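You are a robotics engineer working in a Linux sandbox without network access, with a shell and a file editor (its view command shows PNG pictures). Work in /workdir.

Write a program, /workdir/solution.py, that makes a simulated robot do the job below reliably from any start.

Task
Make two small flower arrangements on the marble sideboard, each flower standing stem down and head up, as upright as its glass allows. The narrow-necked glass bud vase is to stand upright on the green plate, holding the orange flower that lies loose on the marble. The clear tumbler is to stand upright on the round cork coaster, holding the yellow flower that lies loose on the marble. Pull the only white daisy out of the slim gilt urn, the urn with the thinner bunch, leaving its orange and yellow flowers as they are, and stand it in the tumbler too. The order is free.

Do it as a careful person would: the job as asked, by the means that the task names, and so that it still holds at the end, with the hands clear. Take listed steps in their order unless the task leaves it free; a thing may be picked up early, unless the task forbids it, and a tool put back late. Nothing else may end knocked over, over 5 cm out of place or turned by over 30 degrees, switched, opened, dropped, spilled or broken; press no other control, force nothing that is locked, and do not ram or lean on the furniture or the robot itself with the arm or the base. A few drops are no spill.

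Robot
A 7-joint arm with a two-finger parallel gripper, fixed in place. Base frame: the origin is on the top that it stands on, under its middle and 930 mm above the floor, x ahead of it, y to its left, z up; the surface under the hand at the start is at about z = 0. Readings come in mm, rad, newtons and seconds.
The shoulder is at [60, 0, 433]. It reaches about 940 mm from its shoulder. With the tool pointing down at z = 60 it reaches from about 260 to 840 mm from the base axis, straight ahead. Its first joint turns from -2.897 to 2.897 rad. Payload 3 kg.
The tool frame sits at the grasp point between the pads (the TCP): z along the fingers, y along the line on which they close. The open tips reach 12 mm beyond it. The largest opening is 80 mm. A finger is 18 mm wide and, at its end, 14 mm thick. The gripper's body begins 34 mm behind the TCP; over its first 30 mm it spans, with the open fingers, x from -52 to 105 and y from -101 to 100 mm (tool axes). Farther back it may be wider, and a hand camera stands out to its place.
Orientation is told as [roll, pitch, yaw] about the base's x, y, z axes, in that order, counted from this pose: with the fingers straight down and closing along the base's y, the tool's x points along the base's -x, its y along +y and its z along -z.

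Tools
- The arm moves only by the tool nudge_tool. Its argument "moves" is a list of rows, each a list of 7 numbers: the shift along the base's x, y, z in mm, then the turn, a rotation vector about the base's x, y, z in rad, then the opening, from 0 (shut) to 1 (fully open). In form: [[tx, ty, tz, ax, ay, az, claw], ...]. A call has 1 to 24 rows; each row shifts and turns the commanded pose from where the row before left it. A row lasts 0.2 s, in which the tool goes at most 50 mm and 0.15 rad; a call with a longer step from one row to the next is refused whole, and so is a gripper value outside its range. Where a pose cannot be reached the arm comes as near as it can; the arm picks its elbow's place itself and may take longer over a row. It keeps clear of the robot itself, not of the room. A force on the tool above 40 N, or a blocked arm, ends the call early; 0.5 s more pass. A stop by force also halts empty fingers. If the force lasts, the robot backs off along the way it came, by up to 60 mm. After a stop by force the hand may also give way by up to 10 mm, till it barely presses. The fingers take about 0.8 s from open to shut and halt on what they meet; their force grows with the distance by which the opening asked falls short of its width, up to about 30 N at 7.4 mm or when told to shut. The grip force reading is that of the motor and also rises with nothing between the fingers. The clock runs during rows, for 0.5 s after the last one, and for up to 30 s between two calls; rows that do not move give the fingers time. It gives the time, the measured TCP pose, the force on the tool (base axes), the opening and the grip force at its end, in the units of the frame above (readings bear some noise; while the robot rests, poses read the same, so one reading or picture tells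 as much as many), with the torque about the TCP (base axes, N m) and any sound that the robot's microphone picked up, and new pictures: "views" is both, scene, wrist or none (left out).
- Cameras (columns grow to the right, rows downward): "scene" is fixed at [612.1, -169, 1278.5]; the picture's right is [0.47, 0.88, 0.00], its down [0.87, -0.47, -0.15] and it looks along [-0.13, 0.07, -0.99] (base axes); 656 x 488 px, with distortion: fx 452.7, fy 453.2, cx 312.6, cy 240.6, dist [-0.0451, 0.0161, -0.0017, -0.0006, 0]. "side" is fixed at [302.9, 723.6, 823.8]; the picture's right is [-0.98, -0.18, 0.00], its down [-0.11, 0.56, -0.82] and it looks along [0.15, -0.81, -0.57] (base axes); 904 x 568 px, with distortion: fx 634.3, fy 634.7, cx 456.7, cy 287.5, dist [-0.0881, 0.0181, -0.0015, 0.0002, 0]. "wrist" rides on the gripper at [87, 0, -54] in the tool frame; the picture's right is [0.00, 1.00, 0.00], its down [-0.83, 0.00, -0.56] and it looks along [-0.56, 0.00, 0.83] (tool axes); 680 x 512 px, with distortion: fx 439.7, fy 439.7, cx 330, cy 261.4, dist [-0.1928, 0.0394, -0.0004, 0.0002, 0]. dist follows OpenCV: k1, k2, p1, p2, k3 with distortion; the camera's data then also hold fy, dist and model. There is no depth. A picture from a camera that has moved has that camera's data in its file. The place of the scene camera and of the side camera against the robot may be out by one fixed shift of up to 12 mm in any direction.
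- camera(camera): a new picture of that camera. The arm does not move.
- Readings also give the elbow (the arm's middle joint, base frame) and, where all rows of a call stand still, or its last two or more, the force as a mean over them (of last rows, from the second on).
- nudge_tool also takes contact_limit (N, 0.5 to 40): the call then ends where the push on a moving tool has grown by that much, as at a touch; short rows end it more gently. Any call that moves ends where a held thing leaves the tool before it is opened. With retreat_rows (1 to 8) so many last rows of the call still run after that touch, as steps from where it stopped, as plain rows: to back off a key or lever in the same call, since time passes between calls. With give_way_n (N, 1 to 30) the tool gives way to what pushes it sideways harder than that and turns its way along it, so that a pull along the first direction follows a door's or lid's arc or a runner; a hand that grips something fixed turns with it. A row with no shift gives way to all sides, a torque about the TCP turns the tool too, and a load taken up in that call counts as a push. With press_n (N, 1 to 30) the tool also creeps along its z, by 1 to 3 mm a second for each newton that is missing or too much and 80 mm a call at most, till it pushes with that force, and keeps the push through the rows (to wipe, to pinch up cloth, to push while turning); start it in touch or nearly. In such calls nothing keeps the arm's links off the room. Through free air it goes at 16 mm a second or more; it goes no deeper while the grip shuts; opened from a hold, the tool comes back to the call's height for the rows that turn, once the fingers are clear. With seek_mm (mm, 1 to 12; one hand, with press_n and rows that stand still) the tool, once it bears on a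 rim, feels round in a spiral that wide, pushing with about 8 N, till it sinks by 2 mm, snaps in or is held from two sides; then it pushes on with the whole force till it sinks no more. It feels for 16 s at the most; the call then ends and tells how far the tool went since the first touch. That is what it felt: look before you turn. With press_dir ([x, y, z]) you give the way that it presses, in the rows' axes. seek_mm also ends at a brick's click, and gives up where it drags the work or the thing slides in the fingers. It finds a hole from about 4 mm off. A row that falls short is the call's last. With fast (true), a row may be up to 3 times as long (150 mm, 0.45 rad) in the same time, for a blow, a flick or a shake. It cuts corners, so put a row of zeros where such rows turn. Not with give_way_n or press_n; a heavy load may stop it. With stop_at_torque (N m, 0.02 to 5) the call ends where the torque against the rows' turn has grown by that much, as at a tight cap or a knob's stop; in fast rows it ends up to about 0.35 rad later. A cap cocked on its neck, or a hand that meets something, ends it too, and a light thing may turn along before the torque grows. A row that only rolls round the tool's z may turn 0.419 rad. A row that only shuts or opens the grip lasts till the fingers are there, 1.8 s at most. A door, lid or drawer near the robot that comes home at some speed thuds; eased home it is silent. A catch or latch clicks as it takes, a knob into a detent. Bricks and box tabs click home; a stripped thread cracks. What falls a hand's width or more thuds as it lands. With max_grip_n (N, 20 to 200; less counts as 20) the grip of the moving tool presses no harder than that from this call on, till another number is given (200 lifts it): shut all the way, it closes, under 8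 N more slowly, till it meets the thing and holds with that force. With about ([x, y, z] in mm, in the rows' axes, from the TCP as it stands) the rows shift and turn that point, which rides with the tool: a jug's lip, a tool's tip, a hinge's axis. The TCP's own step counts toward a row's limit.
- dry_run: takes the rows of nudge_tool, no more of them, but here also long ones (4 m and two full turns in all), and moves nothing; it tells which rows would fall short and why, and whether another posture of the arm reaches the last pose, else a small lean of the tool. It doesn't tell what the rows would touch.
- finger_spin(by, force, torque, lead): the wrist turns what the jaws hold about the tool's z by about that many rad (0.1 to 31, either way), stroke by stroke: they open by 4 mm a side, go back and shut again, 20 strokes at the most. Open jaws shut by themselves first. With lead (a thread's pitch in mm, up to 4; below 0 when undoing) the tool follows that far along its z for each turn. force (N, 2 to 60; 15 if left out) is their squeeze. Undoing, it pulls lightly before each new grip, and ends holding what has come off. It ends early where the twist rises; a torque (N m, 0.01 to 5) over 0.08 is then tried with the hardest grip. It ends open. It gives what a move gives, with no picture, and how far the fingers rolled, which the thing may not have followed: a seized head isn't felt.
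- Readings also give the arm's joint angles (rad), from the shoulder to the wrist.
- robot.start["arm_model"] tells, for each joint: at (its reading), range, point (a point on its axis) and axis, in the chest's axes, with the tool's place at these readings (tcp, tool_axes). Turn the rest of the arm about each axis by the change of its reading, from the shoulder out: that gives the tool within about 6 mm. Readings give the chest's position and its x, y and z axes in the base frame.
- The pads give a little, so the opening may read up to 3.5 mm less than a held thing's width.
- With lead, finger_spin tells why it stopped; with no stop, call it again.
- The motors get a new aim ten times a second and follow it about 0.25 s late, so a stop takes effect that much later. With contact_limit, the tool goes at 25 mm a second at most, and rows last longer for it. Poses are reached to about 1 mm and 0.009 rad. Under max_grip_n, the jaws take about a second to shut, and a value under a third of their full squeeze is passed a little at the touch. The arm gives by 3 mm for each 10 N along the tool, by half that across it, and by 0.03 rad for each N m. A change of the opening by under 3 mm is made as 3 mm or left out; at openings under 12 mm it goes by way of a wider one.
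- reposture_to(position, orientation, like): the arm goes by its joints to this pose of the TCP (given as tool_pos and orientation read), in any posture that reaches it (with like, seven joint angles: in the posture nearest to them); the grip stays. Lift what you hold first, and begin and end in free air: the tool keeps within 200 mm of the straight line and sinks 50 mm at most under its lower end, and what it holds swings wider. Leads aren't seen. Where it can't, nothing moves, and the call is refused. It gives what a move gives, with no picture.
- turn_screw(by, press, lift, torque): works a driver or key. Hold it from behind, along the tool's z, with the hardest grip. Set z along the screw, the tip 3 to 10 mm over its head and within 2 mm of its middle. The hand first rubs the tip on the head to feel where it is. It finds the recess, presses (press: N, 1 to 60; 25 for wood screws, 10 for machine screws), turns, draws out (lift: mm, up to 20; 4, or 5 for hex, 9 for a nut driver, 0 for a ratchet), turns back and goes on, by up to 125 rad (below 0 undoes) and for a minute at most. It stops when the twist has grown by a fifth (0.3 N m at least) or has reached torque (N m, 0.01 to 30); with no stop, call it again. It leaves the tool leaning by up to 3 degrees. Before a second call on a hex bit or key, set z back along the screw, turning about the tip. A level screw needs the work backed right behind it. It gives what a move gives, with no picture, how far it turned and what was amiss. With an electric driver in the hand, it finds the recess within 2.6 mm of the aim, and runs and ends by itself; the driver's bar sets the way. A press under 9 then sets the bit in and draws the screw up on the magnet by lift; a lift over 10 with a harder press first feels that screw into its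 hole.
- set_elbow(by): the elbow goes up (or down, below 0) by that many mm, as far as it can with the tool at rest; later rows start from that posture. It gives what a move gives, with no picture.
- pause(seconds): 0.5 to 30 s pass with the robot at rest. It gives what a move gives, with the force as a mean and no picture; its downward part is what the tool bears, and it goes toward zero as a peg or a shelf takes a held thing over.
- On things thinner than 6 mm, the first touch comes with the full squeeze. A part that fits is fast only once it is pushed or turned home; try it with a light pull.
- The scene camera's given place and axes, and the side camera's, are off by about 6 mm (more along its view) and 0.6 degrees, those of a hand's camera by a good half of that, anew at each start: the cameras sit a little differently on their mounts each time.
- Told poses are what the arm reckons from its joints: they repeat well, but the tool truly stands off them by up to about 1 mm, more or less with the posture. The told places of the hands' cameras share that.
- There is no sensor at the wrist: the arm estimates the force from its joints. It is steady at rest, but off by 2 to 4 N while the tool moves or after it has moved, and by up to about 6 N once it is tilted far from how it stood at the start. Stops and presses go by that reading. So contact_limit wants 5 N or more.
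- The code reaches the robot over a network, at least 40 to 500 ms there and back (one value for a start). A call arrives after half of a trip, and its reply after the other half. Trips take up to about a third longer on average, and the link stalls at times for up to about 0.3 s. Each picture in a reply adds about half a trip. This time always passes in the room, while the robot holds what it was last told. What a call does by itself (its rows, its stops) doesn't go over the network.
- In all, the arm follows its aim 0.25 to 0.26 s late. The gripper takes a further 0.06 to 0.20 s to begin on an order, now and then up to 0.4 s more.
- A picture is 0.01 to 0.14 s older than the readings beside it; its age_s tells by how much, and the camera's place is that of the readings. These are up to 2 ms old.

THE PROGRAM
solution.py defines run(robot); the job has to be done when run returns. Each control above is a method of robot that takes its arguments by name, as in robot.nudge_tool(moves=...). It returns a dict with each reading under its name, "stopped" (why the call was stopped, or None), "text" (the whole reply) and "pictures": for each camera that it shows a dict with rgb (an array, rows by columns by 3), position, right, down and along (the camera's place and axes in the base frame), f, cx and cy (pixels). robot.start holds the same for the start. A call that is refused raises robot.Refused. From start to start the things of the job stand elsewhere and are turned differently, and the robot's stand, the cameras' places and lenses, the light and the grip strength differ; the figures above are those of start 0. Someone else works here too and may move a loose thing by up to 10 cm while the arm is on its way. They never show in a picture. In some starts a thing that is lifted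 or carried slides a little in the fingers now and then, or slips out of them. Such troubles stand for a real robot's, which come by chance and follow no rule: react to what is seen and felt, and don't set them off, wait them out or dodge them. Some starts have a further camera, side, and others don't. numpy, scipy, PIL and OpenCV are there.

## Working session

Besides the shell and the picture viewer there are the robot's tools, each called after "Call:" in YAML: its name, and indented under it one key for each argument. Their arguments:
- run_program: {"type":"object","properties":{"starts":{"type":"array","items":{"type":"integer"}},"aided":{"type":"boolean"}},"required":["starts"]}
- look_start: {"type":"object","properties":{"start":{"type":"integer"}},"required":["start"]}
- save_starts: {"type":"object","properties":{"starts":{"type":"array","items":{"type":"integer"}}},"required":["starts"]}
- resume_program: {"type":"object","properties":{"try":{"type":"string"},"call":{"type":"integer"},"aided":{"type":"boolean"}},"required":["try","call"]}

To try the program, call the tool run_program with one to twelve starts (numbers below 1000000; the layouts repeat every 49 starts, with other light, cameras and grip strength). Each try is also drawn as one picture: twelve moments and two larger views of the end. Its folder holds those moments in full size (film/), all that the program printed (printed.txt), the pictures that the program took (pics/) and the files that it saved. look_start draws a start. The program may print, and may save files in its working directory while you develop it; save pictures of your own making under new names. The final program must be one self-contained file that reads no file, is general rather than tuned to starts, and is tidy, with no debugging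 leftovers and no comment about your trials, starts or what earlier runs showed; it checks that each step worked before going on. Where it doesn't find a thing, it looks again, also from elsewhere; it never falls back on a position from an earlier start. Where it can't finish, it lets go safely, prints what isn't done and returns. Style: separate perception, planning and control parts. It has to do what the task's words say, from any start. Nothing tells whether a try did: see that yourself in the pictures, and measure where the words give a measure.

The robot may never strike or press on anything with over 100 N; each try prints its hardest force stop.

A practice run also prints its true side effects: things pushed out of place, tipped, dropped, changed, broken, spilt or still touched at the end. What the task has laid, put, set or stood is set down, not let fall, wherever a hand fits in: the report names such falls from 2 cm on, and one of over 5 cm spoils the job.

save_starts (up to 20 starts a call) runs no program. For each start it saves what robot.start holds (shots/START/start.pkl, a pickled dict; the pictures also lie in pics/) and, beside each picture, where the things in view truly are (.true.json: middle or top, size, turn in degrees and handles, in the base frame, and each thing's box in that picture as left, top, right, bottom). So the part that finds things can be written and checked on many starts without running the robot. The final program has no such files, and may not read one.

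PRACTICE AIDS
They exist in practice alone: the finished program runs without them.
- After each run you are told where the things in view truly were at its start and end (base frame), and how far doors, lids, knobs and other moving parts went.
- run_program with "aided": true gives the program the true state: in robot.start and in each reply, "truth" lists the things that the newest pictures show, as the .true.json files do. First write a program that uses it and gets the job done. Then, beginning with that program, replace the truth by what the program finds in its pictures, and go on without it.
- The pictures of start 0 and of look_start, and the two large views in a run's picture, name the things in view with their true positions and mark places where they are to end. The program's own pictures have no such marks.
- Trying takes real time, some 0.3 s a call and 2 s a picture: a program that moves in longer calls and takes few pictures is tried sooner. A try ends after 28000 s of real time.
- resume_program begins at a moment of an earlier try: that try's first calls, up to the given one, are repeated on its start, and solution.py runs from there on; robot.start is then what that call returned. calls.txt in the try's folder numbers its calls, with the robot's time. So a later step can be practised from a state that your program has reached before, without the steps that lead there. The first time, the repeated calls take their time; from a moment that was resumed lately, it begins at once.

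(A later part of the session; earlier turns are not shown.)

```bash
cd /workdir && awk '/^insert_flower/,/^inspect/' runs/040_start47/dev.txt | cut -c1-200 | head -70; cat src/40_control.py
```

```text
insert_flower white daisy t 150 cpu 12 mount [-1.6  1.2  6.3  0.2 -0.3 -0.3]
   [24 follow_flower<approach_glass] t 151 open 2.2
      track [0. 0. 0. 0. 0.] 0.14 tilt 0.9 true tilt 2 off [ 27.3   0.7 -19.8]
   [25 look<locate] t 157 open 2.2
      spot tumbler True [508.2 352.5   6. ] err [-0.8  0.5]
   [26 follow_flower<approach_glass] t 158 open 2.2
      track [ 0.9  0.1  0.1 -0.1 -2. ] 0.18 tilt 54.3 true tilt 55 off [24.7 20.5  7.8]
   [27 follow_flower<approach_glass] t 169 open 2.2
      track [ 0.9  0.1  0.1 -0.1 -2. ] 0.16 tilt 39.1 true tilt 40 off [-32.3  -6.9   1.3]
   [28 follow_flower<steer] t 175 open 2.2
      track [ 0.9  0.1  0.1 -0.1 -2. ] 0.16 tilt 39.1 true tilt 40 off [-32.2  -6.7   0.4]
   [29 follow_flower<steer] t 177 open 2.2
      track [ 0.9  0.1  0.1 -0.1 -2. ] 0.16 tilt 38.8 true tilt 40 off [-32.   -7.    0.3]
   [30 follow_flower<seat_flower] t 180 open 2.2
      track [ 0.9  0.1  0.1 -0.1 -2. ] 0.16 tilt 38.9 true tilt 40 off [-31.7  -6.7   0.5]
inspect tumbler t 186 cpu 18 mount [-1.6  1.2  6.5  0.2 -0.3 -0.3]
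insert_flower yellow flower t 215 cpu 20 mount [-1.6  1.2  6.5  0.2 -0.3 -0.3]
   [36 follow_flower<approach_glass] t 216 open 1.3
      track [0. 0. 0. 0. 0.] 0.71 tilt 85.1 true tilt 85 off [-0.1 -0.   0.2]
   [37 look<locate] t 220 open 1.3
      spot tumbler True [504.9 351.9   6. ] err [-1.1  0.9]
   [38 follow_flower<approach_glass] t 221 open 1.3
      track [ 0.3 -0.2 -1.1 -0.1  5.5] 0.45 tilt 101.4 true tilt 102 off [ 0.2  0.4 -0.9]
   [39 follow_flower<approach_glass] t 230 open 1.2
      track [ 0.2 -0.1 -0.4 -0.1  2.7] 0.38 tilt 3.9 true tilt 3 off [ 0.8 -0.8  0.5]
   [40 follow_flower<steer] t 232 open 1.3
      track [ 0.2 -0.1 -0.5 -0.   5.2] 0.39 tilt 3.0 true tilt 2 off [ 1.4 -1.   0.1]
   [41 follow_flower<steer] t 238 open 1.2
      track [-4.7 -0.3 -0.  -0.1  6. ] 0.29 tilt 3.4 true tilt 3 off [ 2.1 -1.2 -0.6]
   [42 follow_flower<steer] t 240 open 1.3
      track [-4.6 -0.1  0.2 -0.1  6.4] 0.29 tilt 3.4 true tilt 3 off [ 2.6 -1.8 -0. ]
   [43 follow_flower<steer] t 243 open 1.3
      track [-4.6 -0.1  0.1 -0.1  5.9] 0.29 tilt 3.4 true tilt 3 off [ 2.3 -1.5 -0.2]
      touch True short 13.0 stopped in row 8: the force on the tool changed by as much as was asked; the commanded pose now lies on the row's line, as far along as the tool got [2.4, -1.4, 1.5]
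   [44 follow_flower<seat_flower] t 249 open 1.2
      CHANGED tumbler [505. 352.  52.] -> [499. 358.  52.] 0
      track [-4.4 -0.3  0.2 -0.1  7.7] 0.29 tilt 2.9 true tilt 2 off [ 1.8 -2.4  0.4]
inspect tumbler t 260 cpu 23 mount [-1.6  1.2  6.5  0.2 -0.3 -0.3]
insert_flower orange flower t 310 cpu 26 mount [-1.7  1.2  6.5  0.2 -0.3 -0.3]
   [52 follow_flower<approach_glass] t 310 open 1.2
      track [ 0.  -0.2 -0.2  0.  -2.6] 0.63 tilt 84.9 true tilt 85 off [-0.8  1.1  0.5]
   [53 look<locate] t 322 open 1.2
      spot bud vase True [607.4 638.    6. ] err [-0.6  1. ]
   [54 follow_flower<approach_glass] t 323 open 1.2
      track [-0.6 -0.1 -3.5  0.  -2.8] 0.45 tilt 81.8 true tilt 82 off [-0.9  1.   2.1]
   [55 follow_flower<approach_glass] t 331 open 1.2
      track [-2.9  0.1 -4.5 -0.  -4.9] 0.42 tilt 1.1 true tilt 1 off [-1.7 -0.1  1.4]
   [56 follow_flower<steer] t 333 open 1.2
      track [-2.9  0.1 -4.5 -0.  -3.2] 0.42 tilt 0.2 true tilt 0 off [-1.9  0.7  1.7]
   [57 follow_flower<steer] t 343 open 1.3
      track [-2.9  0.1 -4.5 -0.  -3.5] 0.41 tilt 0.2 true tilt 0 off [-2.5  0.4  0.9]
   [58 follow_flower<steer] t 346 open 1.2
      track [-3.   0.1 -4.6 -0.  -5.2] 0.42 tilt 0.3 true tilt 1 off [-2.2  0.2  0.8]
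      touch True short 14.6 stopped in row 8: the force on the tool changed by as much as was asked; the commanded pose now lies on the row's line, as far along as the tool got [2.0, -1.8, 1.5]
   [59 follow_flower<seat_flower] t 350 open 1.2
      track [-2.8  0.1 -4.5 -0.1 -4.5] 0.42 tilt 0.3 true tilt 0 off [-1.8  0.6  1.5]
inspect tumbler t 357 cpu 30 mount [-1.7  1.2  6.6  0.2 -0.3 -0.3]
# =============================================================================
# Control: the robot's calls
# =============================================================================

TOUCH_FORCE, BUMP_FORCE = 6.0, 9.0
EMPTY_OPENING = 0.5


class Setback(Exception):
    """A step did not go as planned."""


class Arm:
    """Moves the tool and keeps the newest readings."""

    def __init__(self, robot):
        self.robot = robot
        self.reading = robot.start
        self.asked_opening = FULL_OPENING

    @property
    def pose(self):
        axes = Rotation.from_euler('xyz', self.reading['orientation']).as_matrix() @ TOOL_DOWN
        return make_pose(axes, self.reading['tool_pos'])

    @property
    def joints(self):
        return np.array(self.reading['joint angles'], float)

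    @property
    def opening(self):
        return float(self.reading['opening'])

    @property
    def grips(self):
        return self.asked_opening == 0 and self.opening > EMPTY_OPENING

    def send(self, steps, views='none', **limits):
        """Runs steps (shift and turn) as rows, and tells why they stopped early, if they did."""
        rows = [[float(v) for v in step] + [self.asked_opening / FULL_OPENING] for step in steps]
        for first in range(0, len(rows), 24):
            self.reading = self.robot.nudge_tool(moves=rows[first:first + 24], views=views, **limits)
            if self.reading['stopped']:
                return self.reading['stopped']
        return None

    def glide(self, poses, step=25.0, contact=None):
        """Moves straight from pose to pose; with contact, a push of so many newtons ends the move."""
        steps, before = [], self.pose
        for goal in poses:
            for pose in poses_between(before, goal, step, min(step / 250, 0.14)):
                steps.append([*(pose[:3, 3] - before[:3, 3]), *rotvec(pose[:3, :3] @ before[:3, :3].T)])
                before = pose
        return self.send(steps, **({} if contact is None else {'contact_limit': contact}))

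    def move(self, poses, step=25.0, contact=None):
        """Like glide, where nothing should end the move early."""
        stop = self.glide(poses, step, contact)
        if stop:
            raise Setback(f'a move ended early ({stop})')

    def touch(self, pose, step=2.5):
        """Moves towards a pose, and tells whether something was met on the way."""
        return bool(self.glide([pose], step, TOUCH_FORCE))

    def set_opening(self, opening):
        if opening != self.asked_opening:
            self.asked_opening = opening
            self.send(np.zeros((3, 6)))

    def hop(self, joints):
        pose = tool_pose(joints)
        angles = Rotation.from_matrix(pose[:3, :3] @ TOOL_DOWN).as_euler('xyz')
        try:
            self.reading = self.robot.reposture_to(position=pose[:3, 3].tolist(), orientation=angles.tolist(),
                                                   like=joints.tolist())
        except self.robot.Refused:
            return self.glide([tool_pose(q) for q in np.linspace(self.joints, joints, 7)[1:]], 40.0)
        return self.reading['stopped']

    def travel(self, way):
        """Follows a way by the joints; if something stops the arm, it goes back to where it last was free."""
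        for joints in short_hops(way):
            before = self.joints
            if stop := self.hop(joints):
                self.hop(before)
                raise Setback(f'a move ended early ({stop})')

    def picture(self, camera):
        self.send(np.zeros((1, 6)), views=camera)
        return self.reading['pictures'][camera]
```

```bash
cd /workdir && cat src/10_geometry.py src/20_camera.py src/22_rounds.py
```

```text
# =============================================================================
# Geometry (mm and rad, base frame; a pose is a 4 x 4 matrix)
# =============================================================================

UP = np.array([0.0, 0.0, 1.0])
TOOL_DOWN = np.diag([-1.0, 1.0, -1.0])


def unit(v):
    v = np.asarray(v, float)
    return v / np.maximum(np.linalg.norm(v, axis=-1, keepdims=True), 1e-12)


def norm(v):
    return float(np.linalg.norm(v))


def at_height(p, z):
    return np.array([p[0], p[1], z], float)


def level_gap(a, b):
    return float(np.hypot(a[0] - b[0], a[1] - b[1]))


def heading(angle):
    return np.array([np.cos(angle), np.sin(angle), 0.0])


def leaning(azimuth, tilt):
    """The downward direction, tilted towards an azimuth."""
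    return heading(azimuth) * np.sin(tilt) - UP * np.cos(tilt)


def bearing(v):
    return float(np.arctan2(v[1], v[0]))


def wrap(angle):
    return (angle + np.pi) % (2 * np.pi) - np.pi


def angle_between(a, b):
    return float(np.arccos(np.clip(unit(a) @ unit(b), -1, 1)))


def turn(axis, angle):
    return Rotation.from_rotvec(unit(axis) * angle).as_matrix()


def turn_between(a, b):
    """The shortest turn that takes direction a to direction b."""
    return turn(np.cross(a, b), angle_between(a, b))


def rotvec(matrix):
    return Rotation.from_matrix(matrix).as_rotvec()


def make_pose(axes, position):
    pose = np.eye(4)
    pose[:3, :3] = axes
    pose[:3, 3] = position
    return pose


def tool_axes(along, closing):
    """Tool axes with the fingers along one direction, closing as near as may be along another."""
    z = unit(along)
    y = unit(closing - (closing @ z) * z)
    return np.column_stack([np.cross(y, z), y, z])


def shifted(pose, shift):
    return make_pose(pose[:3, :3], pose[:3, 3] + shift)


def turned_about(pose, matrix, pivot):
    return make_pose(matrix @ pose[:3, :3], pivot + matrix @ (pose[:3, 3] - pivot))


def to_base(pose, points):
    return np.asarray(points, float) @ pose[:3, :3].T + pose[:3, 3]


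def to_local(pose, points):
    return (np.asarray(points, float) - pose[:3, 3]) @ pose[:3, :3]


def blend(a, b, part):
    step = Rotation.from_rotvec(rotvec(b[:3, :3] @ a[:3, :3].T) * part).as_matrix()
    return make_pose(step @ a[:3, :3], a[:3, 3] + part * (b[:3, 3] - a[:3, 3]))


def pose_gap(a, b):
    return norm(b[:3, 3] - a[:3, 3]), norm(rotvec(b[:3, :3] @ a[:3, :3].T))


def poses_between(a, b, step_mm, step_rad):
    distance, angle = pose_gap(a, b)
    count = max(1, int(np.ceil(max(distance / step_mm, angle / step_rad))))
    return [blend(a, b, (k + 1) / count) for k in range(count)]


def circle_points(centre, radius, count):
    angles = np.linspace(0, 2 * np.pi, count, endpoint=False)
    return centre + radius * np.column_stack([np.cos(angles), np.sin(angles), np.zeros(count)])


def ball_points(centre, radius):
    rings = [circle_points(UP * np.sin(rise), np.cos(rise), 16) for rise in np.linspace(-1.3, 1.3, 7)]
    return centre + radius * np.vstack(rings)


# =============================================================================
# Perception: pictures
# =============================================================================

def ramp(value, low, high):
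    """0 at low, 1 at high, straight between."""
    return np.clip((value - low) / (high - low), 0, 1)


def within(value, low, high, edge):
    return ramp(value, low - edge, low) * ramp(value, high + edge, high)


def blurred(image, sigma):
    return cv2.GaussianBlur(image, (0, 0), sigma)


def white_balanced(rgb):
    """A picture scaled so that the marble, or whatever else is pale, is neutral and of brightness 1."""
    pixels = rgb[::4, ::4].reshape(-1, 3) + np.float32(1)
    high, low = pixels.max(axis=1), pixels.min(axis=1)
    pale = pixels[(low > 0.66 * high) & (high > 90) & (high < 250)]
    if len(pale) < 50:
        return (rgb + np.float32(1)) / np.float32(170)
    white = np.median(pale / pale.mean(axis=1, keepdims=True), axis=0) * np.median(pale)
    return np.minimum((rgb + 1.0) / white, 256 / white.max()).astype(np.float32)


@dataclass
class Sightings:
    """The wrist camera's sights of a circle's centre while it stood still: told poses, and rays in the camera's frame."""
    height: float
    poses: list = field(default_factory=list)
    rays: list = field(default_factory=list)

    def hits(self, correction):
        """Where the rays meet the circle's level, and one over the noise of each."""
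        poses = np.array(self.poses) @ correction
        rays = np.einsum('nij,nj->ni', poses[:, :3, :3], self.rays)
        lengths = (self.height - poses[:, 2, 3]) / rays[:, 2]
        return poses[:, :2, 3] + rays[:, :2] * lengths[:, None], -rays[:, 2] / (0.4 + lengths / 700)


class Mount:
    """How the wrist camera truly sits against its told place, learned from circles seen from several sides."""

    SPREAD = np.array([3.0] * 3 + [0.005] * 3)

    def __init__(self):
        self.error, self.pose, self.series = np.zeros(6), np.eye(4), []

    @staticmethod
    def correction(error):
        return make_pose(Rotation.from_rotvec(error[3:]).as_matrix(), error[:3])

    def misses(self, error):
        """By how many times their noise the rays of each series miss their common centre."""
        misses = [error / self.SPREAD]
        for sightings in self.series:
            hits, weights = sightings.hits(self.correction(error))
            misses.append(((hits - np.average(hits, 0, weights ** 2)) * weights[:, None]).ravel())
        return np.concatenate(misses)

    def leeway(self, *sightings):
        """How far apart some series of sights of an unmoved thing may place it."""
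        settled = sum(len(known.rays) - 1 for known in self.series) > 7
        return (3.5 if settled else 6.5) * sum(1 / sights.hits(self.pose)[1].max() for sights in sightings)

    def adjust(self):
        self.error = optimize.least_squares(self.misses, self.error, x_scale=self.SPREAD, loss='soft_l1').x
        self.pose = self.correction(self.error)


class View:
    """A picture with its camera, and maps of how well each pixel matches a material."""

    def __init__(self, picture, mount=None):
        self.rgb = white_balanced(np.asarray(picture['rgb'])[:, :, :3])
        axes = Rotation.from_matrix(np.column_stack([picture['right'], picture['down'], picture['along']]))
        self.told, self.mount = make_pose(axes.as_matrix(), picture['position']), mount
        self.trust = 0.25 if mount is None else 1.0     # a fixed camera's place is known only roughly
        self.focal = np.array([picture['f'], picture.get('fy', picture['f'])], float)
        self.middle = np.array([picture['cx'], picture['cy']], float)
        self.dist = np.array(picture.get('dist', np.zeros(5)), float)
        self.size = np.array(self.rgb.shape[1::-1])
        self.widest = np.abs(self.undistort(np.array([[0, 0], [0, 1], [1, 0], [1, 1]]) * self.size)).max(axis=0) * 1.05
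        self.open = np.pad(np.ones(self.size[::-1] - 4, np.float32), 2)

    @property
    def pose(self):
        return self.told if self.mount is None else self.told @ self.mount.pose

    @property
    def eye(self):
        return self.pose[:3, 3]

    def distort(self, flat):
        k1, k2, p1, p2, k3 = self.dist
        x, y = flat[..., 0], flat[..., 1]
        r2 = x * x + y * y
        gain = 1 + r2 * (k1 + r2 * (k2 + r2 * k3))
        return np.stack([x * gain + 2 * p1 * x * y + p2 * (r2 + 2 * x * x),
                         y * gain + 2 * p2 * x * y + p1 * (r2 + 2 * y * y)], axis=-1)

    def undistort(self, pixels):
        target = (np.asarray(pixels, float) - self.middle) / self.focal
        flat = target.copy()
        for _ in range(20):
            flat = np.clip(flat + target - self.distort(flat), -1.6, 1.6)
        return flat

    def project(self, points):
        """Pixels (column, row) of points; those out of sight fall just outside the picture."""
        local = to_local(self.pose, points)
        flat = np.clip(local[..., :2] / np.maximum(local[..., 2:], 1e-3), -self.widest, self.widest)
        return self.distort(flat) * self.focal + self.middle

    def rays(self, pixels):
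        flat = self.undistort(pixels)
        return unit(np.concatenate([flat, np.ones_like(flat[..., :1])], axis=-1)) @ self.pose[:3, :3].T

    def on_level(self, point, z):
        """Where the sight of a point meets the level plane at height z."""
        return self.eye + (point - self.eye) * (z - self.eye[2]) / (point[2] - self.eye[2])

    def mm_per_pixel(self, points):
        return np.linalg.norm(points - self.eye, axis=-1) / self.focal[0]

    def without(self, bodies):
        """The same view, with the pixels hidden on which some convex bodies (sets of points) appear."""
        view = copy.copy(self)
        view.open = self.open.copy()
        for points in bodies:
            ahead = points[to_local(self.pose, points)[:, 2] > 15]
            if len(ahead) > len(points) / 2:
                cv2.fillConvexPoly(view.open, cv2.convexHull(self.project(ahead).astype(np.int32)), 0.0)
        return view

    @staticmethod
    def read(image, pixels):
        return ndimage.map_coordinates(image, pixels.reshape(-1, 2).T[::-1], order=1).reshape(pixels.shape[:-1])

    def sample(self, image, points):
        """A map's values at points, and how far each point is in open sight."""
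        pixels = self.project(points)
        return self.read(image, pixels), self.read(self.open, pixels)

    def shows(self, points):
        return self.read(self.open, self.project(points)) > 0.99

    @cached_property
    def hsv(self):
        return cv2.split(cv2.cvtColor(blurred(self.rgb, 0.7), cv2.COLOR_RGB2HSV))

    @cached_property
    def light(self):
        return self.rgb.mean(axis=2)

    @cached_property
    def marble(self):
        _, saturation, value = self.hsv
        return ramp(saturation, 0.16, 0.09) * ramp(value, 0.3, 0.5)

    @cached_property
    def glaze(self):
        hue, saturation, value = self.hsv
        return within(hue, 100, 140, 20) * ramp(saturation, 0.05, 0.36) * ramp(value, 0.12, 0.25)

    @cached_property
    def cork(self):
        hue, saturation, value = self.hsv
        return within(hue, 22, 42, 10) * ramp(saturation, 0.05, 0.36) * ramp(saturation, 0.72, 0.6) * ramp(value, 0.25, 0.45)

    @cached_property
    def petal(self):
        hue, saturation, value = self.hsv
        return within(hue, 15, 47, 4) * ramp(saturation, 0.62, 0.78) * ramp(value, 0.1, 0.25)

    @cached_property
    def discs(self):
        """The middles of daisies, yellow spots amid white: column, row and radius in pixels."""
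        hue, saturation, value = self.hsv
        yellow = (hue > 30) & (hue < 60) & (saturation > 0.66) & (value > 0.15)
        _, _, stats, middles = cv2.connectedComponentsWithStats(yellow.astype(np.uint8))
        white, found = ramp(saturation, 0.3, 0.2) * ramp(value, 0.15, 0.3), []
        for (_, _, width, height, area), middle in zip(stats[1:], middles[1:]):
            radius = max(width, height) / 2
            if area > 12 and area > 1.2 * radius ** 2:
                around = np.sort(self.read(white, middle + circle_points(np.zeros(3), 1.45 * radius + 1.5, 16)[:, :2]))
                if around[2:].mean() > 0.85:
                    found.append((*middle, radius))
        return np.array(found).reshape(-1, 3)

    def dark_lines(self, width):
        """How much darker than their surroundings the lines up to so many pixels wide are, as a share."""
        size = 2 * int(width / 2 + 2) + 1
        light = blurred(self.light, 0.6)
        return 1 - light / cv2.morphologyEx(light, cv2.MORPH_CLOSE, cv2.getStructuringElement(cv2.MORPH_ELLIPSE, (size, size)))

    def stems(self, scale):
        """Stems seen at so many mm per pixel: from near they are green, from afar just thin and dark."""
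        hue, saturation, value = self.hsv
        green = within(hue, 62, 104, 8) * ramp(saturation, 0.25, 0.45) * ramp(value, 0.6, 0.42)
        warm = ramp(hue, 58, 48) * ramp(saturation, 0.25, 0.4)
        thin = ramp(self.dark_lines(3 * STEM_RADIUS / scale), 0.15, 0.6) * (1 - warm)
        return np.maximum(green, thin).astype(np.float32)


# =============================================================================
# Perception: the marble, the urns and the round things
# =============================================================================

class Chart:
    """A level grid of points, on which pictures are laid out as seen from straight above."""

    def __init__(self, corner, along, lengths, pitch):
        first, second = (np.arange(0, length + pitch, pitch) for length in lengths)
        self.points = at_height(corner, 0) + first[:, None, None] * along + second[None, :, None] * np.cross(UP, along)
        self.pitch = pitch

    @classmethod
    def around(cls, middle, reach, pitch):
        return cls(np.asarray(middle) - reach, heading(0), (2 * reach, 2 * reach), pitch)

    @classmethod
    def over(cls, marble, pitch, margin=0.0):
        """The marble ahead of the robot, as far as the arm reaches."""
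        side = marble.outward @ np.cross(UP, marble.along)
        corner = marble.outward * (marble.back - margin if side > 0 else marble.front + margin) + marble.along * (60 - margin)
        return cls(corner, marble.along, (WORK_LENGTH + 2 * margin, MARBLE_DEPTH + 2 * margin), pitch)

    def lay(self, view, image, z):
        return [layer.astype(np.float32) for layer in view.sample(image, self.points + UP * z)]

    def ring(self, inner, outer):
        reach = int(outer / self.pitch) + 1
        radii = np.hypot(*np.mgrid[-reach:reach + 1, -reach:reach + 1])
        kernel = ramp(radii, inner / self.pitch - 0.5, inner / self.pitch + 0.5) * ramp(outer / self.pitch - radii, -0.5, 0.5)
        return (kernel / kernel.sum()).astype(np.float32)

    @staticmethod
    def gather(layer, kernel):
        """The mean of a layer's open part under a kernel, and the share that is open."""
        values, seen = layer
        total, share = (cv2.filter2D(part, -1, kernel, borderType=cv2.BORDER_CONSTANT) for part in (values * seen, seen))
        return total / np.maximum(share, 0.05), share

    def peak(self, score):
        index = np.unravel_index(np.argmax(score), score.shape)
        return self.points[index], float(score[index])


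def find_marble(views):
    """The marble, from its front edge: the straight border, near the robot, between a pale strip and the floor."""
    chart, votes = Chart((-100, -900, 0), heading(0), (1100, 1800), 7.0), 0
    for view in views:
        floor = 1 - np.maximum.reduce([view.marble, view.glaze, view.petal])
        values, seen = chart.lay(view, view.marble - floor, 0)
        votes = votes + values * seen
    votes, points = np.clip(votes, -1, 1).ravel(), chart.points.reshape(-1, 3)
    step, origin = 2.0, 800
    edges = origin + np.arange(int(MARBLE_DEPTH / 2 / step))
    best, marble = 1500.0, None
    for angle in np.radians(np.arange(0.1, 360, 0.4)):
        below = np.cumsum(np.bincount(np.round(points @ heading(angle) / step).astype(int) + origin, votes, 2 * origin))
        contrast = sum(weight * (2 * below[edges] - below[edges - band] - below[edges + band])
                       for band, weight in ((200, 0.25), (12, 4.0)))
        if contrast.max() > best:
            best, marble = contrast.max(), Marble(heading(angle), (np.argmax(contrast) + 0.5) * step)
    return marble


def find_urn(views, marble, urn, others=()):
    """The place, apart from other urns, at which an urn's rings best match the petals and gilt in some pictures."""
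    chart, score = Chart.over(marble, 4.0, 200.0), 0
    for inner, outer, z, weight in urn.looks:
        means, shares = zip(*(chart.gather(chart.lay(view, view.petal, z), chart.ring(inner, outer)) for view in views))
        trust = np.array(shares) * np.array([view.trust for view in views])[:, None, None]
        score = score + weight * (trust * (np.array(means) - 0.3)).sum(axis=0) / (trust.sum(axis=0) + 0.1)
    allowed = marble.holds(chart.points, 100)
    for other in others:
        allowed &= np.linalg.norm(chart.points - other, axis=-1) > 330
    place, strength = chart.peak(score * allowed)
    return place if strength > 0.45 else None


@dataclass
class Circle:
    centre: np.ndarray
    radius: float
    share: float    # of its outline that was seen


def circle_matches(view, thing, chart, z):
    """How much each point of a chart looks like the centre of a thing's upper edge at height z."""
    radius = thing.radius
    if thing in SUPPORT:
        blur = float(np.median(view.mm_per_pixel(chart.points[::8, ::8] + UP * z)))
        half = max(1.6, 0.8 * blur, 0.6 * chart.pitch)
        layer = chart.lay(view, ramp(view.dark_lines(RIM_WIDTH / blur), 0.04, 0.4), z)
        on, share = chart.gather(layer, chart.ring(radius - half, radius + half))
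        beside = [chart.gather(layer, chart.ring(radius + low * half, radius + high * half))[0] for low, high in ((-4, -2), (2, 4))]
        return (on - 0.5 * sum(beside)) * ramp(share, 0.2, 0.6)
    layer = chart.lay(view, view.glaze if thing is PLATE else view.cork, z)
    inside, share = chart.gather(layer, chart.ring(0.75 * radius, radius))
    return (inside - chart.gather(layer, chart.ring(radius, 1.25 * radius))[0]) * ramp(share, 0.2, 0.6)


def sharpest(responses, offsets):
    """For each row of responses, the offset of the greatest one, between samples, and its size."""
    index = np.clip(responses.argmax(axis=1), 1, responses.shape[1] - 2)
    before, top, after = (responses[np.arange(len(index)), index + k] for k in (-1, 0, 1))
    nudge = np.clip(0.5 * (before - after) / np.minimum(before - 2 * top + after, -1e-9), -1, 1)
    return offsets[index] + nudge * (offsets[1] - offsets[0]), top


def trace_circle(view, thing, centre):
    """Fits a circle to a thing's edge, found along spokes from about its centre."""
    spokes, radius = circle_points(np.zeros(3), 1.0, 72), thing.radius
    blur = float(view.mm_per_pixel(centre))
    side = max(RIM_WIDTH * 0.6, 2.2 * blur)
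    for reach in (2.0 + 2.0 * blur + 0.02 * radius, 1.0 + 1.2 * blur):
        offsets = np.linspace(-reach, reach, 25)
        image = view.light if thing in SUPPORT else view.glaze if thing is PLATE else view.cork
        image = blurred(image, max(0.6, 0.7 / blur))
        (inner, seen_in), (middle, _), (outer, seen_out) = (
            view.sample(image, centre + spokes[:, None] * (radius + offsets + shift)[:, None]) for shift in (-side, 0, side))
        if thing in SUPPORT:
            found, _ = sharpest((inner + outer) / 2 - middle, offsets)
            beside = np.minimum(inner, outer)
            clear = ((middle < 0.88 * beside) & (beside > 0.3)).any(axis=1)
        else:
            found, contrast = sharpest(ndimage.gaussian_filter1d(-np.gradient(middle, axis=1), 1.5), offsets)
            clear = (inner - outer).max(axis=1) > 0.45
        clear &= (seen_in * seen_out).min(axis=1) > 0.99
        terms, good = np.column_stack([spokes[:, :2], np.ones(len(spokes))]), clear
        for limit in (2.5, 1.5, 1.0):
            if good.sum() < 18:
                return None
            change = np.linalg.lstsq(terms[good], found[good], rcond=None)[0]
            good = clear & (np.abs(terms @ change - found) < limit * (0.3 + 0.5 * blur + 0.008 * radius))
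        centre, radius = centre + [*change[:2], 0], radius + change[2]
    return Circle(centre, radius, good.mean())


def find_circle(view, thing, layout, near=None, reach=20.0):
    """A thing's upper edge in a picture, within reach of a place or else anywhere on the marble."""
    pitch = min(thing.radius / 8, 4.0) if thing not in SUPPORT else 1.0 if near is not None else 1.6
    chart = Chart.over(layout.marble, pitch) if near is None else Chart.around(near, reach + 1.4 * thing.radius, pitch)
    allowed = layout.marble.holds(chart.points, 25)
    if near is not None:
        allowed &= np.linalg.norm(chart.points[..., :2] - near[:2], axis=-1) < reach
    z = thing.height + (near[2] if near is not None else 0.0)
    score = circle_matches(view, thing, chart, z) * allowed
    for _ in range(3):
        place, strength = chart.peak(score)
        if strength < 0.15:
            break
        ground = min(layout.surface(place), PLATE.floor) if thing in SUPPORT else 0.0
        circle = trace_circle(view, thing, view.on_level(at_height(place, z), ground + thing.height))
        if circle and abs(circle.radius - thing.radius) < 0.07 * thing.radius + 0.5 and circle.share > 0.45:
            return circle
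        score[np.linalg.norm(chart.points - place, axis=-1) < thing.radius] = 0
    return None
```

```bash
cd /workdir && cat src/24_flowers.py src/26_held.py src/28_observer.py
```

```text
# =============================================================================
# Perception: flowers
# =============================================================================

def in_ring(offsets, inner, outer):
    """Level offsets, made longer or shorter till they end within a ring."""
    offsets = offsets * [1, 1, 0]
    return unit(offsets) * np.clip(np.linalg.norm(offsets, axis=1, keepdims=True), inner, outer)


class FlowerSearch:
    """Finds a flower in some pictures by shaking many guesses and keeping those that match best.

    The flower stands in a holder (a glass or the slim urn) or, with none, lies on the marble.
    """

    def __init__(self, views, layout, kind, holder, about, known=()):
        self.views, self.layout, self.kind, self.holder = views, layout, kind, holder
        self.random = np.random.default_rng(2)
        self.scales = [float(view.mm_per_pixel(about)) for view in views]
        self.stems = [view.stems(scale) for view, scale in zip(views, self.scales)]
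        for view, scale, stems in zip(views, self.scales, self.stems):
            for other in known:
                line = view.project(other.at(np.linspace(0, other.kind.length, 20))).astype(np.int32)
                cv2.polylines(stems, [line], False, 0.0, int(2.6 * STEM_RADIUS / scale) + 2)

    def at_rim(self, tips, axes):
        """Where stems pass the level of their glass's rim, from the middle of the rim."""
        tips = tips - self.layout.places[self.holder] - UP * self.holder.height
        return tips - axes * tips[:, 2:] / np.maximum(axes[:, 2:], 0.3)

    def settle(self, tips, axes, bends):
        """Frames (n, 4, 4) as near to the given tips, stems and bends as the flower can rest."""
        layout, kind = self.layout, self.kind
        if self.holder is None:
            bow, _, span = kind.points(kind.length)
            axes = unit(axes * [1, 1, 0])
            bends = unit(bends - axes * (axes * bends).sum(axis=1, keepdims=True))
            low, high = layout.surface(tips) + STEM_RADIUS, layout.surface(tips + axes * span) + RESTING_HEAD
            rise = np.maximum(high - low - bow * bends[:, 2], 0) / span
            tips, axes = np.column_stack([tips[:, :2], low]), axes * np.sqrt(1 - rise[:, None] ** 2) + UP * rise[:, None]
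        else:
            floor, radius = layout.floor_of(self.holder)
            if self.holder is SLIM_URN:
                tips, axes = floor + in_ring(tips - floor, 0, radius), unit(UP + HOLDER_PLAY * unit(bends * [1, 1, 0]))
            else:       # the tip of a stem that lies low may have ridden up the wall
                tops = floor + in_ring(self.at_rim(tips, axes), 0, self.holder.radius - 2) + UP * self.holder.depth
                ridden = np.clip(tips[:, 2:] - floor[2], 0, 25) * (axes[:, 2:] < 0.8)
                tips = floor + in_ring(tips - floor, np.minimum(ridden, 1) * (radius - 3), radius + 1) + UP * ridden
                axes = unit(tops - tips)
        frames = np.tile(np.eye(4), (len(tips), 1, 1))
        across = unit(np.cross(axes, bends))
        frames[:, :3] = np.stack([np.cross(across, axes), across, axes, tips], axis=-1)
        return frames

    def guesses(self, count=12000):
        """Random ways to stand in the holder."""
        (floor, radius), random = self.layout.floor_of(self.holder), self.random
        tips, tops, bends = (unit(random.normal(size=(count, 3)) * [1, 1, 0]) for _ in range(3))
        tips = floor + tips * radius * random.random((count, 1)) ** 0.4
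        if self.holder is SLIM_URN:
            return self.settle(tips, tops, bends)
        tops = floor + tops * (self.holder.radius - 4.5) + UP * self.holder.depth
        tips += UP * random.normal(size=(count, 1)).clip(0) * 10
        return self.settle(tips, unit(tops - tips), bends)

    def lying_guesses(self, count=60000):
        """Random ways to lie along lines through pairs of stem pixels on the marble."""
        spots = [np.zeros((0, 3))]
        for view, stems in zip(self.views, self.stems):
            rays = view.rays(np.argwhere(stems * view.open > 0.6)[::2, ::-1])
            rays = rays[rays[:, 2] < -0.2]
            spots.append(view.eye + rays * (10 - view.eye[2]) / rays[:, 2:])
        spots = np.vstack(spots)
        spots = spots[self.layout.marble.holds(spots, 20) & (np.linalg.norm(spots, axis=1) < WORK_LENGTH)]
        first, second = spots[self.random.integers(len(spots), size=(2, count))] if len(spots) else np.zeros((2, 1, 3))
        spare = self.kind.length - LEAF_DEPTH - np.linalg.norm(second - first, axis=1)
        keep = np.flatnonzero((spare > 0) & (spare < 130))[:12000]
        axes = unit(second - first)[keep]
        tips = first[keep] - axes * (spare[keep] * self.random.random(len(keep)))[:, None]
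        return self.settle(tips, axes, self.random.normal(size=axes.shape))

    def shaken(self, frames, spread, copies):
        frames = np.repeat(frames, copies, axis=0)
        shake = self.random.normal(size=(4, len(frames), 3)) * spread * self.random.random((len(frames), 1))
        axes, pivot = frames[:, :3, 2], self.kind.points(self.kind.length)
        bends = frames[:, :3, 0] + shake[2] / 8
        rolled = self.settle(frames[:, :3, 3], axes, bends)
        tips = frames[:, :3, 3] + (frames[:, :3, :3] - rolled[:, :3, :3]) @ pivot * (self.holder is SLIM_URN)
        tips += shake[0] + axes * shake[3][:, :1] * 2 * (self.holder is None)
        return self.settle(tips, unit(axes * 170 + shake[1] - shake[0]), bends)

    @staticmethod
    def on_disc(view, scale, frames, sigma):
        discs = view.discs[np.abs(np.log(view.discs[:, 2] * scale / DISC_RADIUS)) < 0.7, :2]
        tops = view.project(frames[:, :3] @ [*DAISY.points(DAISY.length + DISC_RISE), 1])
        away = np.linalg.norm(tops[:, None] - discs, axis=-1).min(axis=1, keepdims=True, initial=1e3) * scale
        return 1 / (1 + (away / (1.5 * sigma)) ** 2)

    def matches(self, frames, blur):
        """How well the stems, heads and tips of frames match the pictures, blurred by so many mm."""
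        kind, total, weight = self.kind, 0, 1e-3
        first = 100.0 if self.holder is SLIM_URN else 4.0
        parts = [kind.points(np.linspace(first, kind.length - LEAF_DEPTH - 6, 18)),
                 kind.ring(kind.length, 22.0, 6), kind.ring(kind.length - 18, 7.0, 3),
                 kind.points(np.array([1.0, -1.0]) * max(blur, 2.0))]
        points = np.einsum('nij,mj->nmi', frames[:, :3, :3], np.vstack(parts)) + frames[:, None, :3, 3]
        cuts = np.cumsum([len(part) for part in parts[:-1]])
        for view, scale, stems in zip(self.views, self.scales, self.stems):
            sigma = max(blur, 2.0, 0.9 * scale)
            pixels = view.project(points)
            stem, head, leaves, tip = np.split(pixels, cuts, axis=1)
            soft = blurred(stems, sigma / scale)
            on_stem = np.tanh(view.read(soft - blurred(stems, (2.5 * sigma + 3) / scale), stem) * (0.35 + 0.75 * sigma)) / 0.76
            on_head = view.read(blurred(view.petal, max(blur, 4.0) / scale), head)
            on_leaves = view.read(blurred(np.maximum(view.petal, ramp(view.light, 0.45, 0.25)), 4.0 / scale), leaves)
            on_tip = view.read(soft, tip) * [1, -1] * max(1.0, 0.45 * sigma) * 2
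            seen = np.split(view.read(view.open, pixels), cuts, axis=1)
            seen[3] = seen[3].min(axis=1, keepdims=True)
            if kind is DAISY:       # known by its disc or, from behind, by leaves without coloured petals
                on_disc = self.on_disc(view, scale, frames, sigma)
                behind = on_leaves.mean(axis=1, keepdims=True) * ramp(on_head.mean(axis=1, keepdims=True), 0.3, 0.1)
                on_head = np.maximum(on_disc, 0.65 * behind * (self.holder is not SLIM_URN))
                seen[1] = np.maximum(seen[2].min(axis=1, keepdims=True), on_disc)
            total = total + view.trust * np.array([(on * part).mean(axis=1) for on, part in zip((on_stem, on_head, on_leaves, on_tip), seen)])
            weight = weight + view.trust * np.array([0.2 + 0.8 * part.mean(axis=1) for part in seen])
        return total / weight

    def scores(self, frames, blur):
        weights = {None: [1.0, 0.3, 0.15, 0.25], SLIM_URN: [1.0, 2.0, 0.0, 0.0]}.get(self.holder, [1.0, 0.5, 0.1, 0.1])
        scores = weights @ self.matches(frames, blur)
        if self.holder is SLIM_URN:     # its stems bend away from its axis
            out = unit((frames[:, :3] @ [*self.kind.points(self.kind.length), 1] - self.layout.urns[SLIM_URN]) * [1, 1, 0])
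            scores -= 3 * (1 - (out * frames[:, :3, 0]).sum(axis=1))
        elif self.holder:               # a stem mostly rests on the rim and on the floor
            out = np.linalg.norm(self.at_rim(frames[:, :3, 3], frames[:, :3, 2]), axis=1)
            ridden = frames[:, 2, 3] - self.layout.floor_of(self.holder)[0][2]
            scores -= 0.05 * ramp(self.holder.radius - out, 5.5, 10.0) + 0.004 * ridden
        else:                           # the marble's edges look like stems
            scores -= ~self.layout.marble.holds(frames[:, :3] @ [*self.kind.points(self.kind.knee), 1], 30)
        return scores

    def best(self, frames):
        """The best flower that comes of some first guesses, and how well its stem and its head match."""
        if not len(frames):
            return None, 0.0, 0.0
        for blur in (7.0, 5.0, 3.5, 2.5, 1.6, 1.0, 0.5):
            kept = frames[np.argsort(-self.scores(frames, blur))[:int(20 + 15 * blur)]]
            frames = np.concatenate([kept, self.shaken(kept, blur, 1500 // len(kept))])
        frame = frames[np.argmax(self.scores(frames, 0.5))]
        stem, head = self.matches(frame[None], 0.5)[:2, 0]
        return Flower(self.kind, frame), float(stem), float(head)


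def petal_hue(views, flower):
    """The hue of a marigold's petals in the picture that shows most of them."""
    hue, most = 0.0, 0.0
    for view in views:
        spot = np.zeros(view.open.shape, np.uint8)
        cv2.fillConvexPoly(spot, cv2.convexHull(view.project(ball_points(flower.head, HEAD_RADIUS)).astype(np.int32)), 1)
        petals = spot * view.open * view.petal > 0.9
        area = petals.sum() * view.mm_per_pixel(flower.head) ** 2 * view.trust
        if area > most:
            hue, most = float(np.median(view.hsv[0][petals])), area
    return hue


# =============================================================================
# Perception: a flower in the hand
# =============================================================================

def edge_field(view, kind):
    """The edges of a picture, as vectors of twice their angle: the same whichever side is the lighter."""
    light = blurred(np.log((view.rgb[:, :, 2] if kind is DAISY else view.rgb[:, :, :2].mean(axis=2)) + 0.05), 1.0)
    slope = cv2.Scharr(light, -1, 1, 0, scale=1 / 32) + 1j * cv2.Scharr(light, -1, 0, 1, scale=1 / 32)
    edges = slope ** 2 / (np.abs(slope) ** 2 + 0.015 ** 2)
    return np.dstack([edges.real, edges.imag]).astype(np.float32)


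def disc_near(view, point):
    """The pixel at the middle of a held daisy's disc that is about at some point; even in shade it has next to no blue."""
    red, _, blue = cv2.split(blurred(view.rgb, 1.5))
    yellow = cv2.morphologyEx((blue < 0.19 * red).astype(np.uint8), cv2.MORPH_OPEN, np.ones((7, 7), np.uint8))
    _, _, stats, middles = cv2.connectedComponentsWithStats(yellow)
    size = 2 * DISC_RADIUS / view.mm_per_pixel(point)
    for (_, _, width, height, area), middle in zip(stats[1:], middles[1:]):
        if 0.65 * size < height < 1.5 * size and area > 0.55 * width * height and norm(middle - view.project(point)) < size:
            return middle
    return None


class HeadTracker:
    """Tells how a flower has slid between the pads since it was gripped, from the edges of its petals and its disc.

    A slide is a shift along the tool's x and z, a turn about its y and z at the pads' middle,
    and the share by which the head has widened between the fingers.
    """

    DOME, DOME_SUNK = np.array([35.0, 21.0, 13.0]), 5.0     # half sizes of a head between the fingers
    LEAST_MATCH = 0.07

    def __init__(self, view, pose, held):
        self.held, self.slide = held, np.zeros(5)
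        self.likely = np.array([1.6 if held.kind is DAISY else 4.0, 0.3, 0.12, 0.005, 0.03])
        self.camera = np.linalg.inv(pose) @ view.pose
        dome = pose @ make_pose(tool_axes(held.upper_axis, np.array([0, 1.0, 0])), held.at(held.kind.length - self.DOME_SUNK))
        edges = edge_field(view, held.kind)
        colour = np.maximum(view.petal, view.marble * (held.kind is DAISY))
        pixels = np.argwhere((np.linalg.norm(edges, axis=2) > 0.6) & (blurred(colour, 1.5) > 0.25))[:, ::-1]
        eye, rays = to_local(dome, view.eye) / self.DOME, view.rays(pixels) @ dome[:3, :3] / self.DOME
        nearest = -(rays @ eye) / (rays ** 2).sum(axis=1)
        inside = 1 - ((eye + rays * nearest[:, None]) ** 2).sum(axis=1)
        depth = nearest - np.sqrt(np.maximum(inside, 0) / (rays ** 2).sum(axis=1))
        keep = np.random.default_rng(3).permutation(np.flatnonzero(inside > -0.1))[:1500]
        self.points = to_local(pose, to_base(dome, (eye + rays * depth[:, None])[keep] * self.DOME))
        self.edges = edges[pixels[keep, 1], pixels[keep, 0]]
        top = to_base(pose, held.at(held.kind.length + DISC_RISE))
        pixel = disc_near(view, top) if held.kind is DAISY else None
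        self.disc = None if pixel is None else to_local(pose, view.eye + view.rays(pixel) * norm(top - view.eye))

    @staticmethod
    def motions(slides):
        poses = np.tile(np.eye(4), (len(slides), 1, 1))
        poses[:, :3, :3] = Rotation.from_rotvec(slides[:, [2, 2, 3]] * [0, 1, 1]).as_matrix()
        poses[:, :3, 3] = slides[:, [0, 0, 1]] * [1, 0, 1] + (UP - poses[:, :3, 2]) * PAD_MIDDLE
        return poses

    def pixels(self, view, points, slides):
        poses = np.linalg.inv(self.camera) @ self.motions(slides)
        poses[:, :3, 1] *= 1 + slides[:, 4:]
        points = points @ poses[:, :3, :3].transpose(0, 2, 1) + poses[:, None, :3, 3]
        return (view.distort(points[..., :2] / np.maximum(points[..., 2:], 1)) * view.focal + view.middle).astype(np.float32)

    def matches(self, view, edges, slides, count=1500):
        found = cv2.remap(edges, self.pixels(view, self.points[:count], slides), None, cv2.INTER_LINEAR)
        return (found * self.edges[:count]).sum(axis=2).mean(axis=1)

    def best_slide(self, view, edges, disc):
        random = np.random.default_rng(4)
        slides = self.slide + np.vstack([np.zeros(5), random.normal(size=(3000, 5)) * self.likely * 1.3])
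        for blur in (5.0, 3.5, 2.5, 1.5, 1.0, 0.7, 0.5):
            scores = self.matches(view, blurred(edges, blur) - blurred(edges, 4 * blur + 4), slides, 500 if blur > 2 else 1500)
            scores *= 1 - 0.015 * ((slides / self.likely) ** 2).sum(axis=1)
            if disc is not None:
                scores /= 1 + ((self.pixels(view, self.disc[None], slides)[:, 0, 1] - disc[1]) / (4 + blur)) ** 2
            kept = slides[np.argsort(-scores)[:int(2 + 3 * blur)]]
            shake = random.normal(size=(400, 5)) * random.random((400, 1)) * [0.2, 0.08, 0.008, 0.002, 0.01] * blur
            shake[:, 2] += shake[:, 0] * 0.013
            slides = np.vstack([kept, kept[random.integers(len(kept), size=400)] + shake])
        return slides[0]

    def follow(self, view):
        """The flower in the tool frame as a new picture shows it, if it does."""
        edges, disc = edge_field(view, self.held.kind), None
        if self.disc is not None:
            last = to_base(view.pose @ np.linalg.inv(self.camera) @ self.motions(self.slide[None])[0], self.disc)
            disc = disc_near(view, last)
        if disc is None or abs(disc[1] - view.project(last)[1]) > 5.0:
            self.slide = self.best_slide(view, edges, disc)
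        if disc is None and self.matches(view, edges, self.slide[None])[0] < self.LEAST_MATCH:
            return None
        return self.held.moved(self.motions(self.slide[None])[0])


# =============================================================================
# Perception: keeping the layout up to date
# =============================================================================

THINGS = (SLIM_URN, FULL_URN, PLATE, COASTER, VASE, TUMBLER, DAISY, YELLOW, ORANGE)
FROM_AFAR, FROM_NEAR = 0.1, 0.3     # how well a flower's stem has to match
HUE_BETWEEN = 38.5                  # between orange and yellow petals
CLOSE_BY, SHIFTED = 30.0, 130.0     # how far off a thing is looked for: as measured, and as someone may have moved it


def is_plain(circle, thing):
    """Whether a circle can be trusted by itself: veins in the marble may look like a part of the vase's rim."""
    return thing is not VASE or circle.share > 0.72


def may_be(kind, hue):
    """Whether a marigold of some hue may be of a kind; the backs of its petals look redder than their faces."""
    return hue > HUE_BETWEEN - 1.5 if kind is YELLOW else hue < HUE_BETWEEN + 1.5


class Observer:
    """Holds the layout and changes it by what pictures show."""

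    def __init__(self):
        self.layout, self.mount, self.sightings = Layout(), Mount(), {}

    @property
    def missing(self):
        return [thing for thing in THINGS if not self.layout.knows(thing) and thing is not self.layout.held]

    def forget(self, *things):
        for thing in things:
            for table in (self.layout.urns, self.layout.places, self.layout.flowers, self.sightings):
                table.pop(thing, None)

    def disturb(self, glass):
        """Takes note that a glass may be nudged, so that earlier sights no longer tell its exact place."""
        for thing in (glass, SUPPORT[glass]):
            self.sightings.pop(thing, None)

    def past_urns(self, views, up_to=np.inf):
        """Some views without the parts of the urns that are up to so far from the camera."""
        outlines = urn_outlines(self.layout)
        return [view.without([body for body in outlines if norm(body.mean(axis=0) - view.eye) < up_to]) for view in views]

    def note(self, thing, view, circle):
        """Takes in one sight of a round thing; the last few sights of it, unmoved, give its place."""
        places, sightings = self.layout.places, self.sightings.get(thing)
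        if view.mount is None:
            places.setdefault(thing, circle.centre - UP * thing.height)
            return
        sight = Sightings(circle.centre[2], [view.told], [unit(to_local(view.pose, circle.centre))])
        if sightings and level_gap(circle.centre, places[thing]) < self.mount.leeway(sightings, sight):
            sightings.poses += sight.poses
            sightings.rays += sight.rays
        else:
            self.sightings[thing] = sight
            self.mount.series += [sight] * (thing is not COASTER)   # its edge has no sharp height
        self.mount.adjust()
        for known, sightings in self.sightings.items():
            hits, weights = sightings.hits(self.mount.pose)
            places[known] = at_height(np.average(hits[-3:], 0, weights[-3:] ** 2), sightings.height - known.height)

    def spot(self, thing, view, reach=CLOSE_BY):
        """Measures a round thing within reach of its believed place, and tells whether it was seen."""
        place = self.layout.places[thing]
        for limit in sorted({CLOSE_BY, reach}):
            before = norm(place + UP * thing.height - view.eye) if limit == CLOSE_BY and thing in SUPPORT else np.inf
            circle = find_circle(self.past_urns([view], before)[0], thing, self.layout, place, limit)
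            if circle and (limit == CLOSE_BY or is_plain(circle, thing)):
                self.note(thing, view, circle)
                return True
        return False

    def lies_still(self, support, view):
        """Whether the colour of a half hidden support fits its believed place about as well as any near it."""
        chart = Chart.around(self.layout.places[support], 3 * support.radius, support.radius / 16)
        colour, seen = chart.lay(view, view.glaze if support is PLATE else view.cork, support.height)
        evidence = ((colour > 0.35) - np.float32(0.35)) * seen
        fit = cv2.filter2D(evidence, -1, chart.ring(-chart.pitch, 0.94 * support.radius), borderType=cv2.BORDER_CONSTANT)
        return fit[48, 48] > fit[16:81, 16:81].max() - 0.08

    def search_round(self, thing, views):
        found = [(circle, view) for view in views if (circle := find_circle(view, thing, self.layout)) and is_plain(circle, thing)]
        if found:
            circle, best = max(found, key=lambda pair: pair[0].share + 0.3 * pair[1].trust)
            self.note(thing, best, circle)
            for view in views:
                if view is not best and view.mount:
                    self.spot(thing, view)

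    def match_flower(self, kind, views, holder, least, others, near=None):
        """A flower of some shape in a holder or lying, maybe near a guess, apart from other flowers."""
        if holder is not SLIM_URN:
            heads = [ball_points(other.head, HEAD_RADIUS) for other in others if kind is not DAISY]
            views = [view.without(heads) for view in self.past_urns(views)]
        about = near.head if near else self.layout.floor_of(holder)[0] + UP * 180 if holder else self.layout.marble.along * 450
        search = FlowerSearch(views, self.layout, kind, holder, about, others)
        guesses = search.guesses() if holder else search.shaken(near.frame[None], 15.0, 5000) if near else search.lying_guesses()
        flower, stem, head = search.best(guesses)
        return flower if head > least + 0.1 and (stem > least or holder is SLIM_URN) else None    # a bunch hides its stems

    def measure_flower(self, kind, views, holder):
        """Measures a flower from near, in a holder or else lying, and tells whether it was seen."""
        flowers = self.layout.flowers
        others = [flower for flower in flowers.values() if flower.kind is not kind]
        if holder:
            flower = self.match_flower(kind, views, holder, FROM_NEAR, others)
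        else:
            flower = (self.match_flower(kind, views, None, FROM_NEAR, others, flowers[kind])
                      or self.match_flower(kind, views[-1:], None, FROM_NEAR, others))
            if flower and kind is not DAISY and not may_be(kind, petal_hue(views, flower)):
                return False
        if flower:
            flowers[kind] = flower
        return flower is not None

    def shows_flower(self, flower, view):
        """Whether a picture from close by shows a flower where it is believed to be."""
        holder = self.layout.holder_of(flower)
        stem, head = FlowerSearch([view], self.layout, flower.kind, holder, flower.head).matches(flower.frame[None], 4.0)[:2, 0]
        return head > 0.25 and (stem > 0.2 or flower.kind is DAISY)

    def search_flowers(self, views):
        flowers = self.layout.flowers
        for kind, holder in ((DAISY, SLIM_URN), (DAISY, TUMBLER), (YELLOW, TUMBLER), (ORANGE, VASE), (DAISY, None)):
            if kind in self.missing and (holder is None or self.layout.knows(holder)):
                if flower := self.match_flower(kind, views, holder, FROM_AFAR, flowers.values()):
                    flowers[kind] = flower
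        wanted, lying = [kind for kind in (ORANGE, YELLOW) if kind in self.missing], []
        for kind in wanted:
            if flower := self.match_flower(kind, views, None, FROM_AFAR, [*flowers.values(), *lying]):
                lying.append(flower)
        hues = [petal_hue(views, flower) for flower in lying]
        for flower, hue in zip(lying, hues):
            kind = wanted[-1] if hue > (np.mean(hues) if len(hues) == 2 else HUE_BETWEEN) else wanted[0]
            if may_be(kind, hue):
                flowers[kind] = Flower(kind, flower.frame)

    def survey(self, views):
        """Searches some pictures for all that is missing."""
        layout = self.layout
        layout.marble = layout.marble or find_marble(views)
        for urn in (SLIM_URN, FULL_URN):
            if not layout.knows(urn):
                place = find_urn(views, layout.marble, urn, layout.urns.values()) if layout.marble else None
                if place is None:
                    return
                layout.urns[urn] = place
        for thing in self.missing:
            if isinstance(thing, Round):
                self.search_round(thing, self.past_urns(views))
        self.search_flowers(views)
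```

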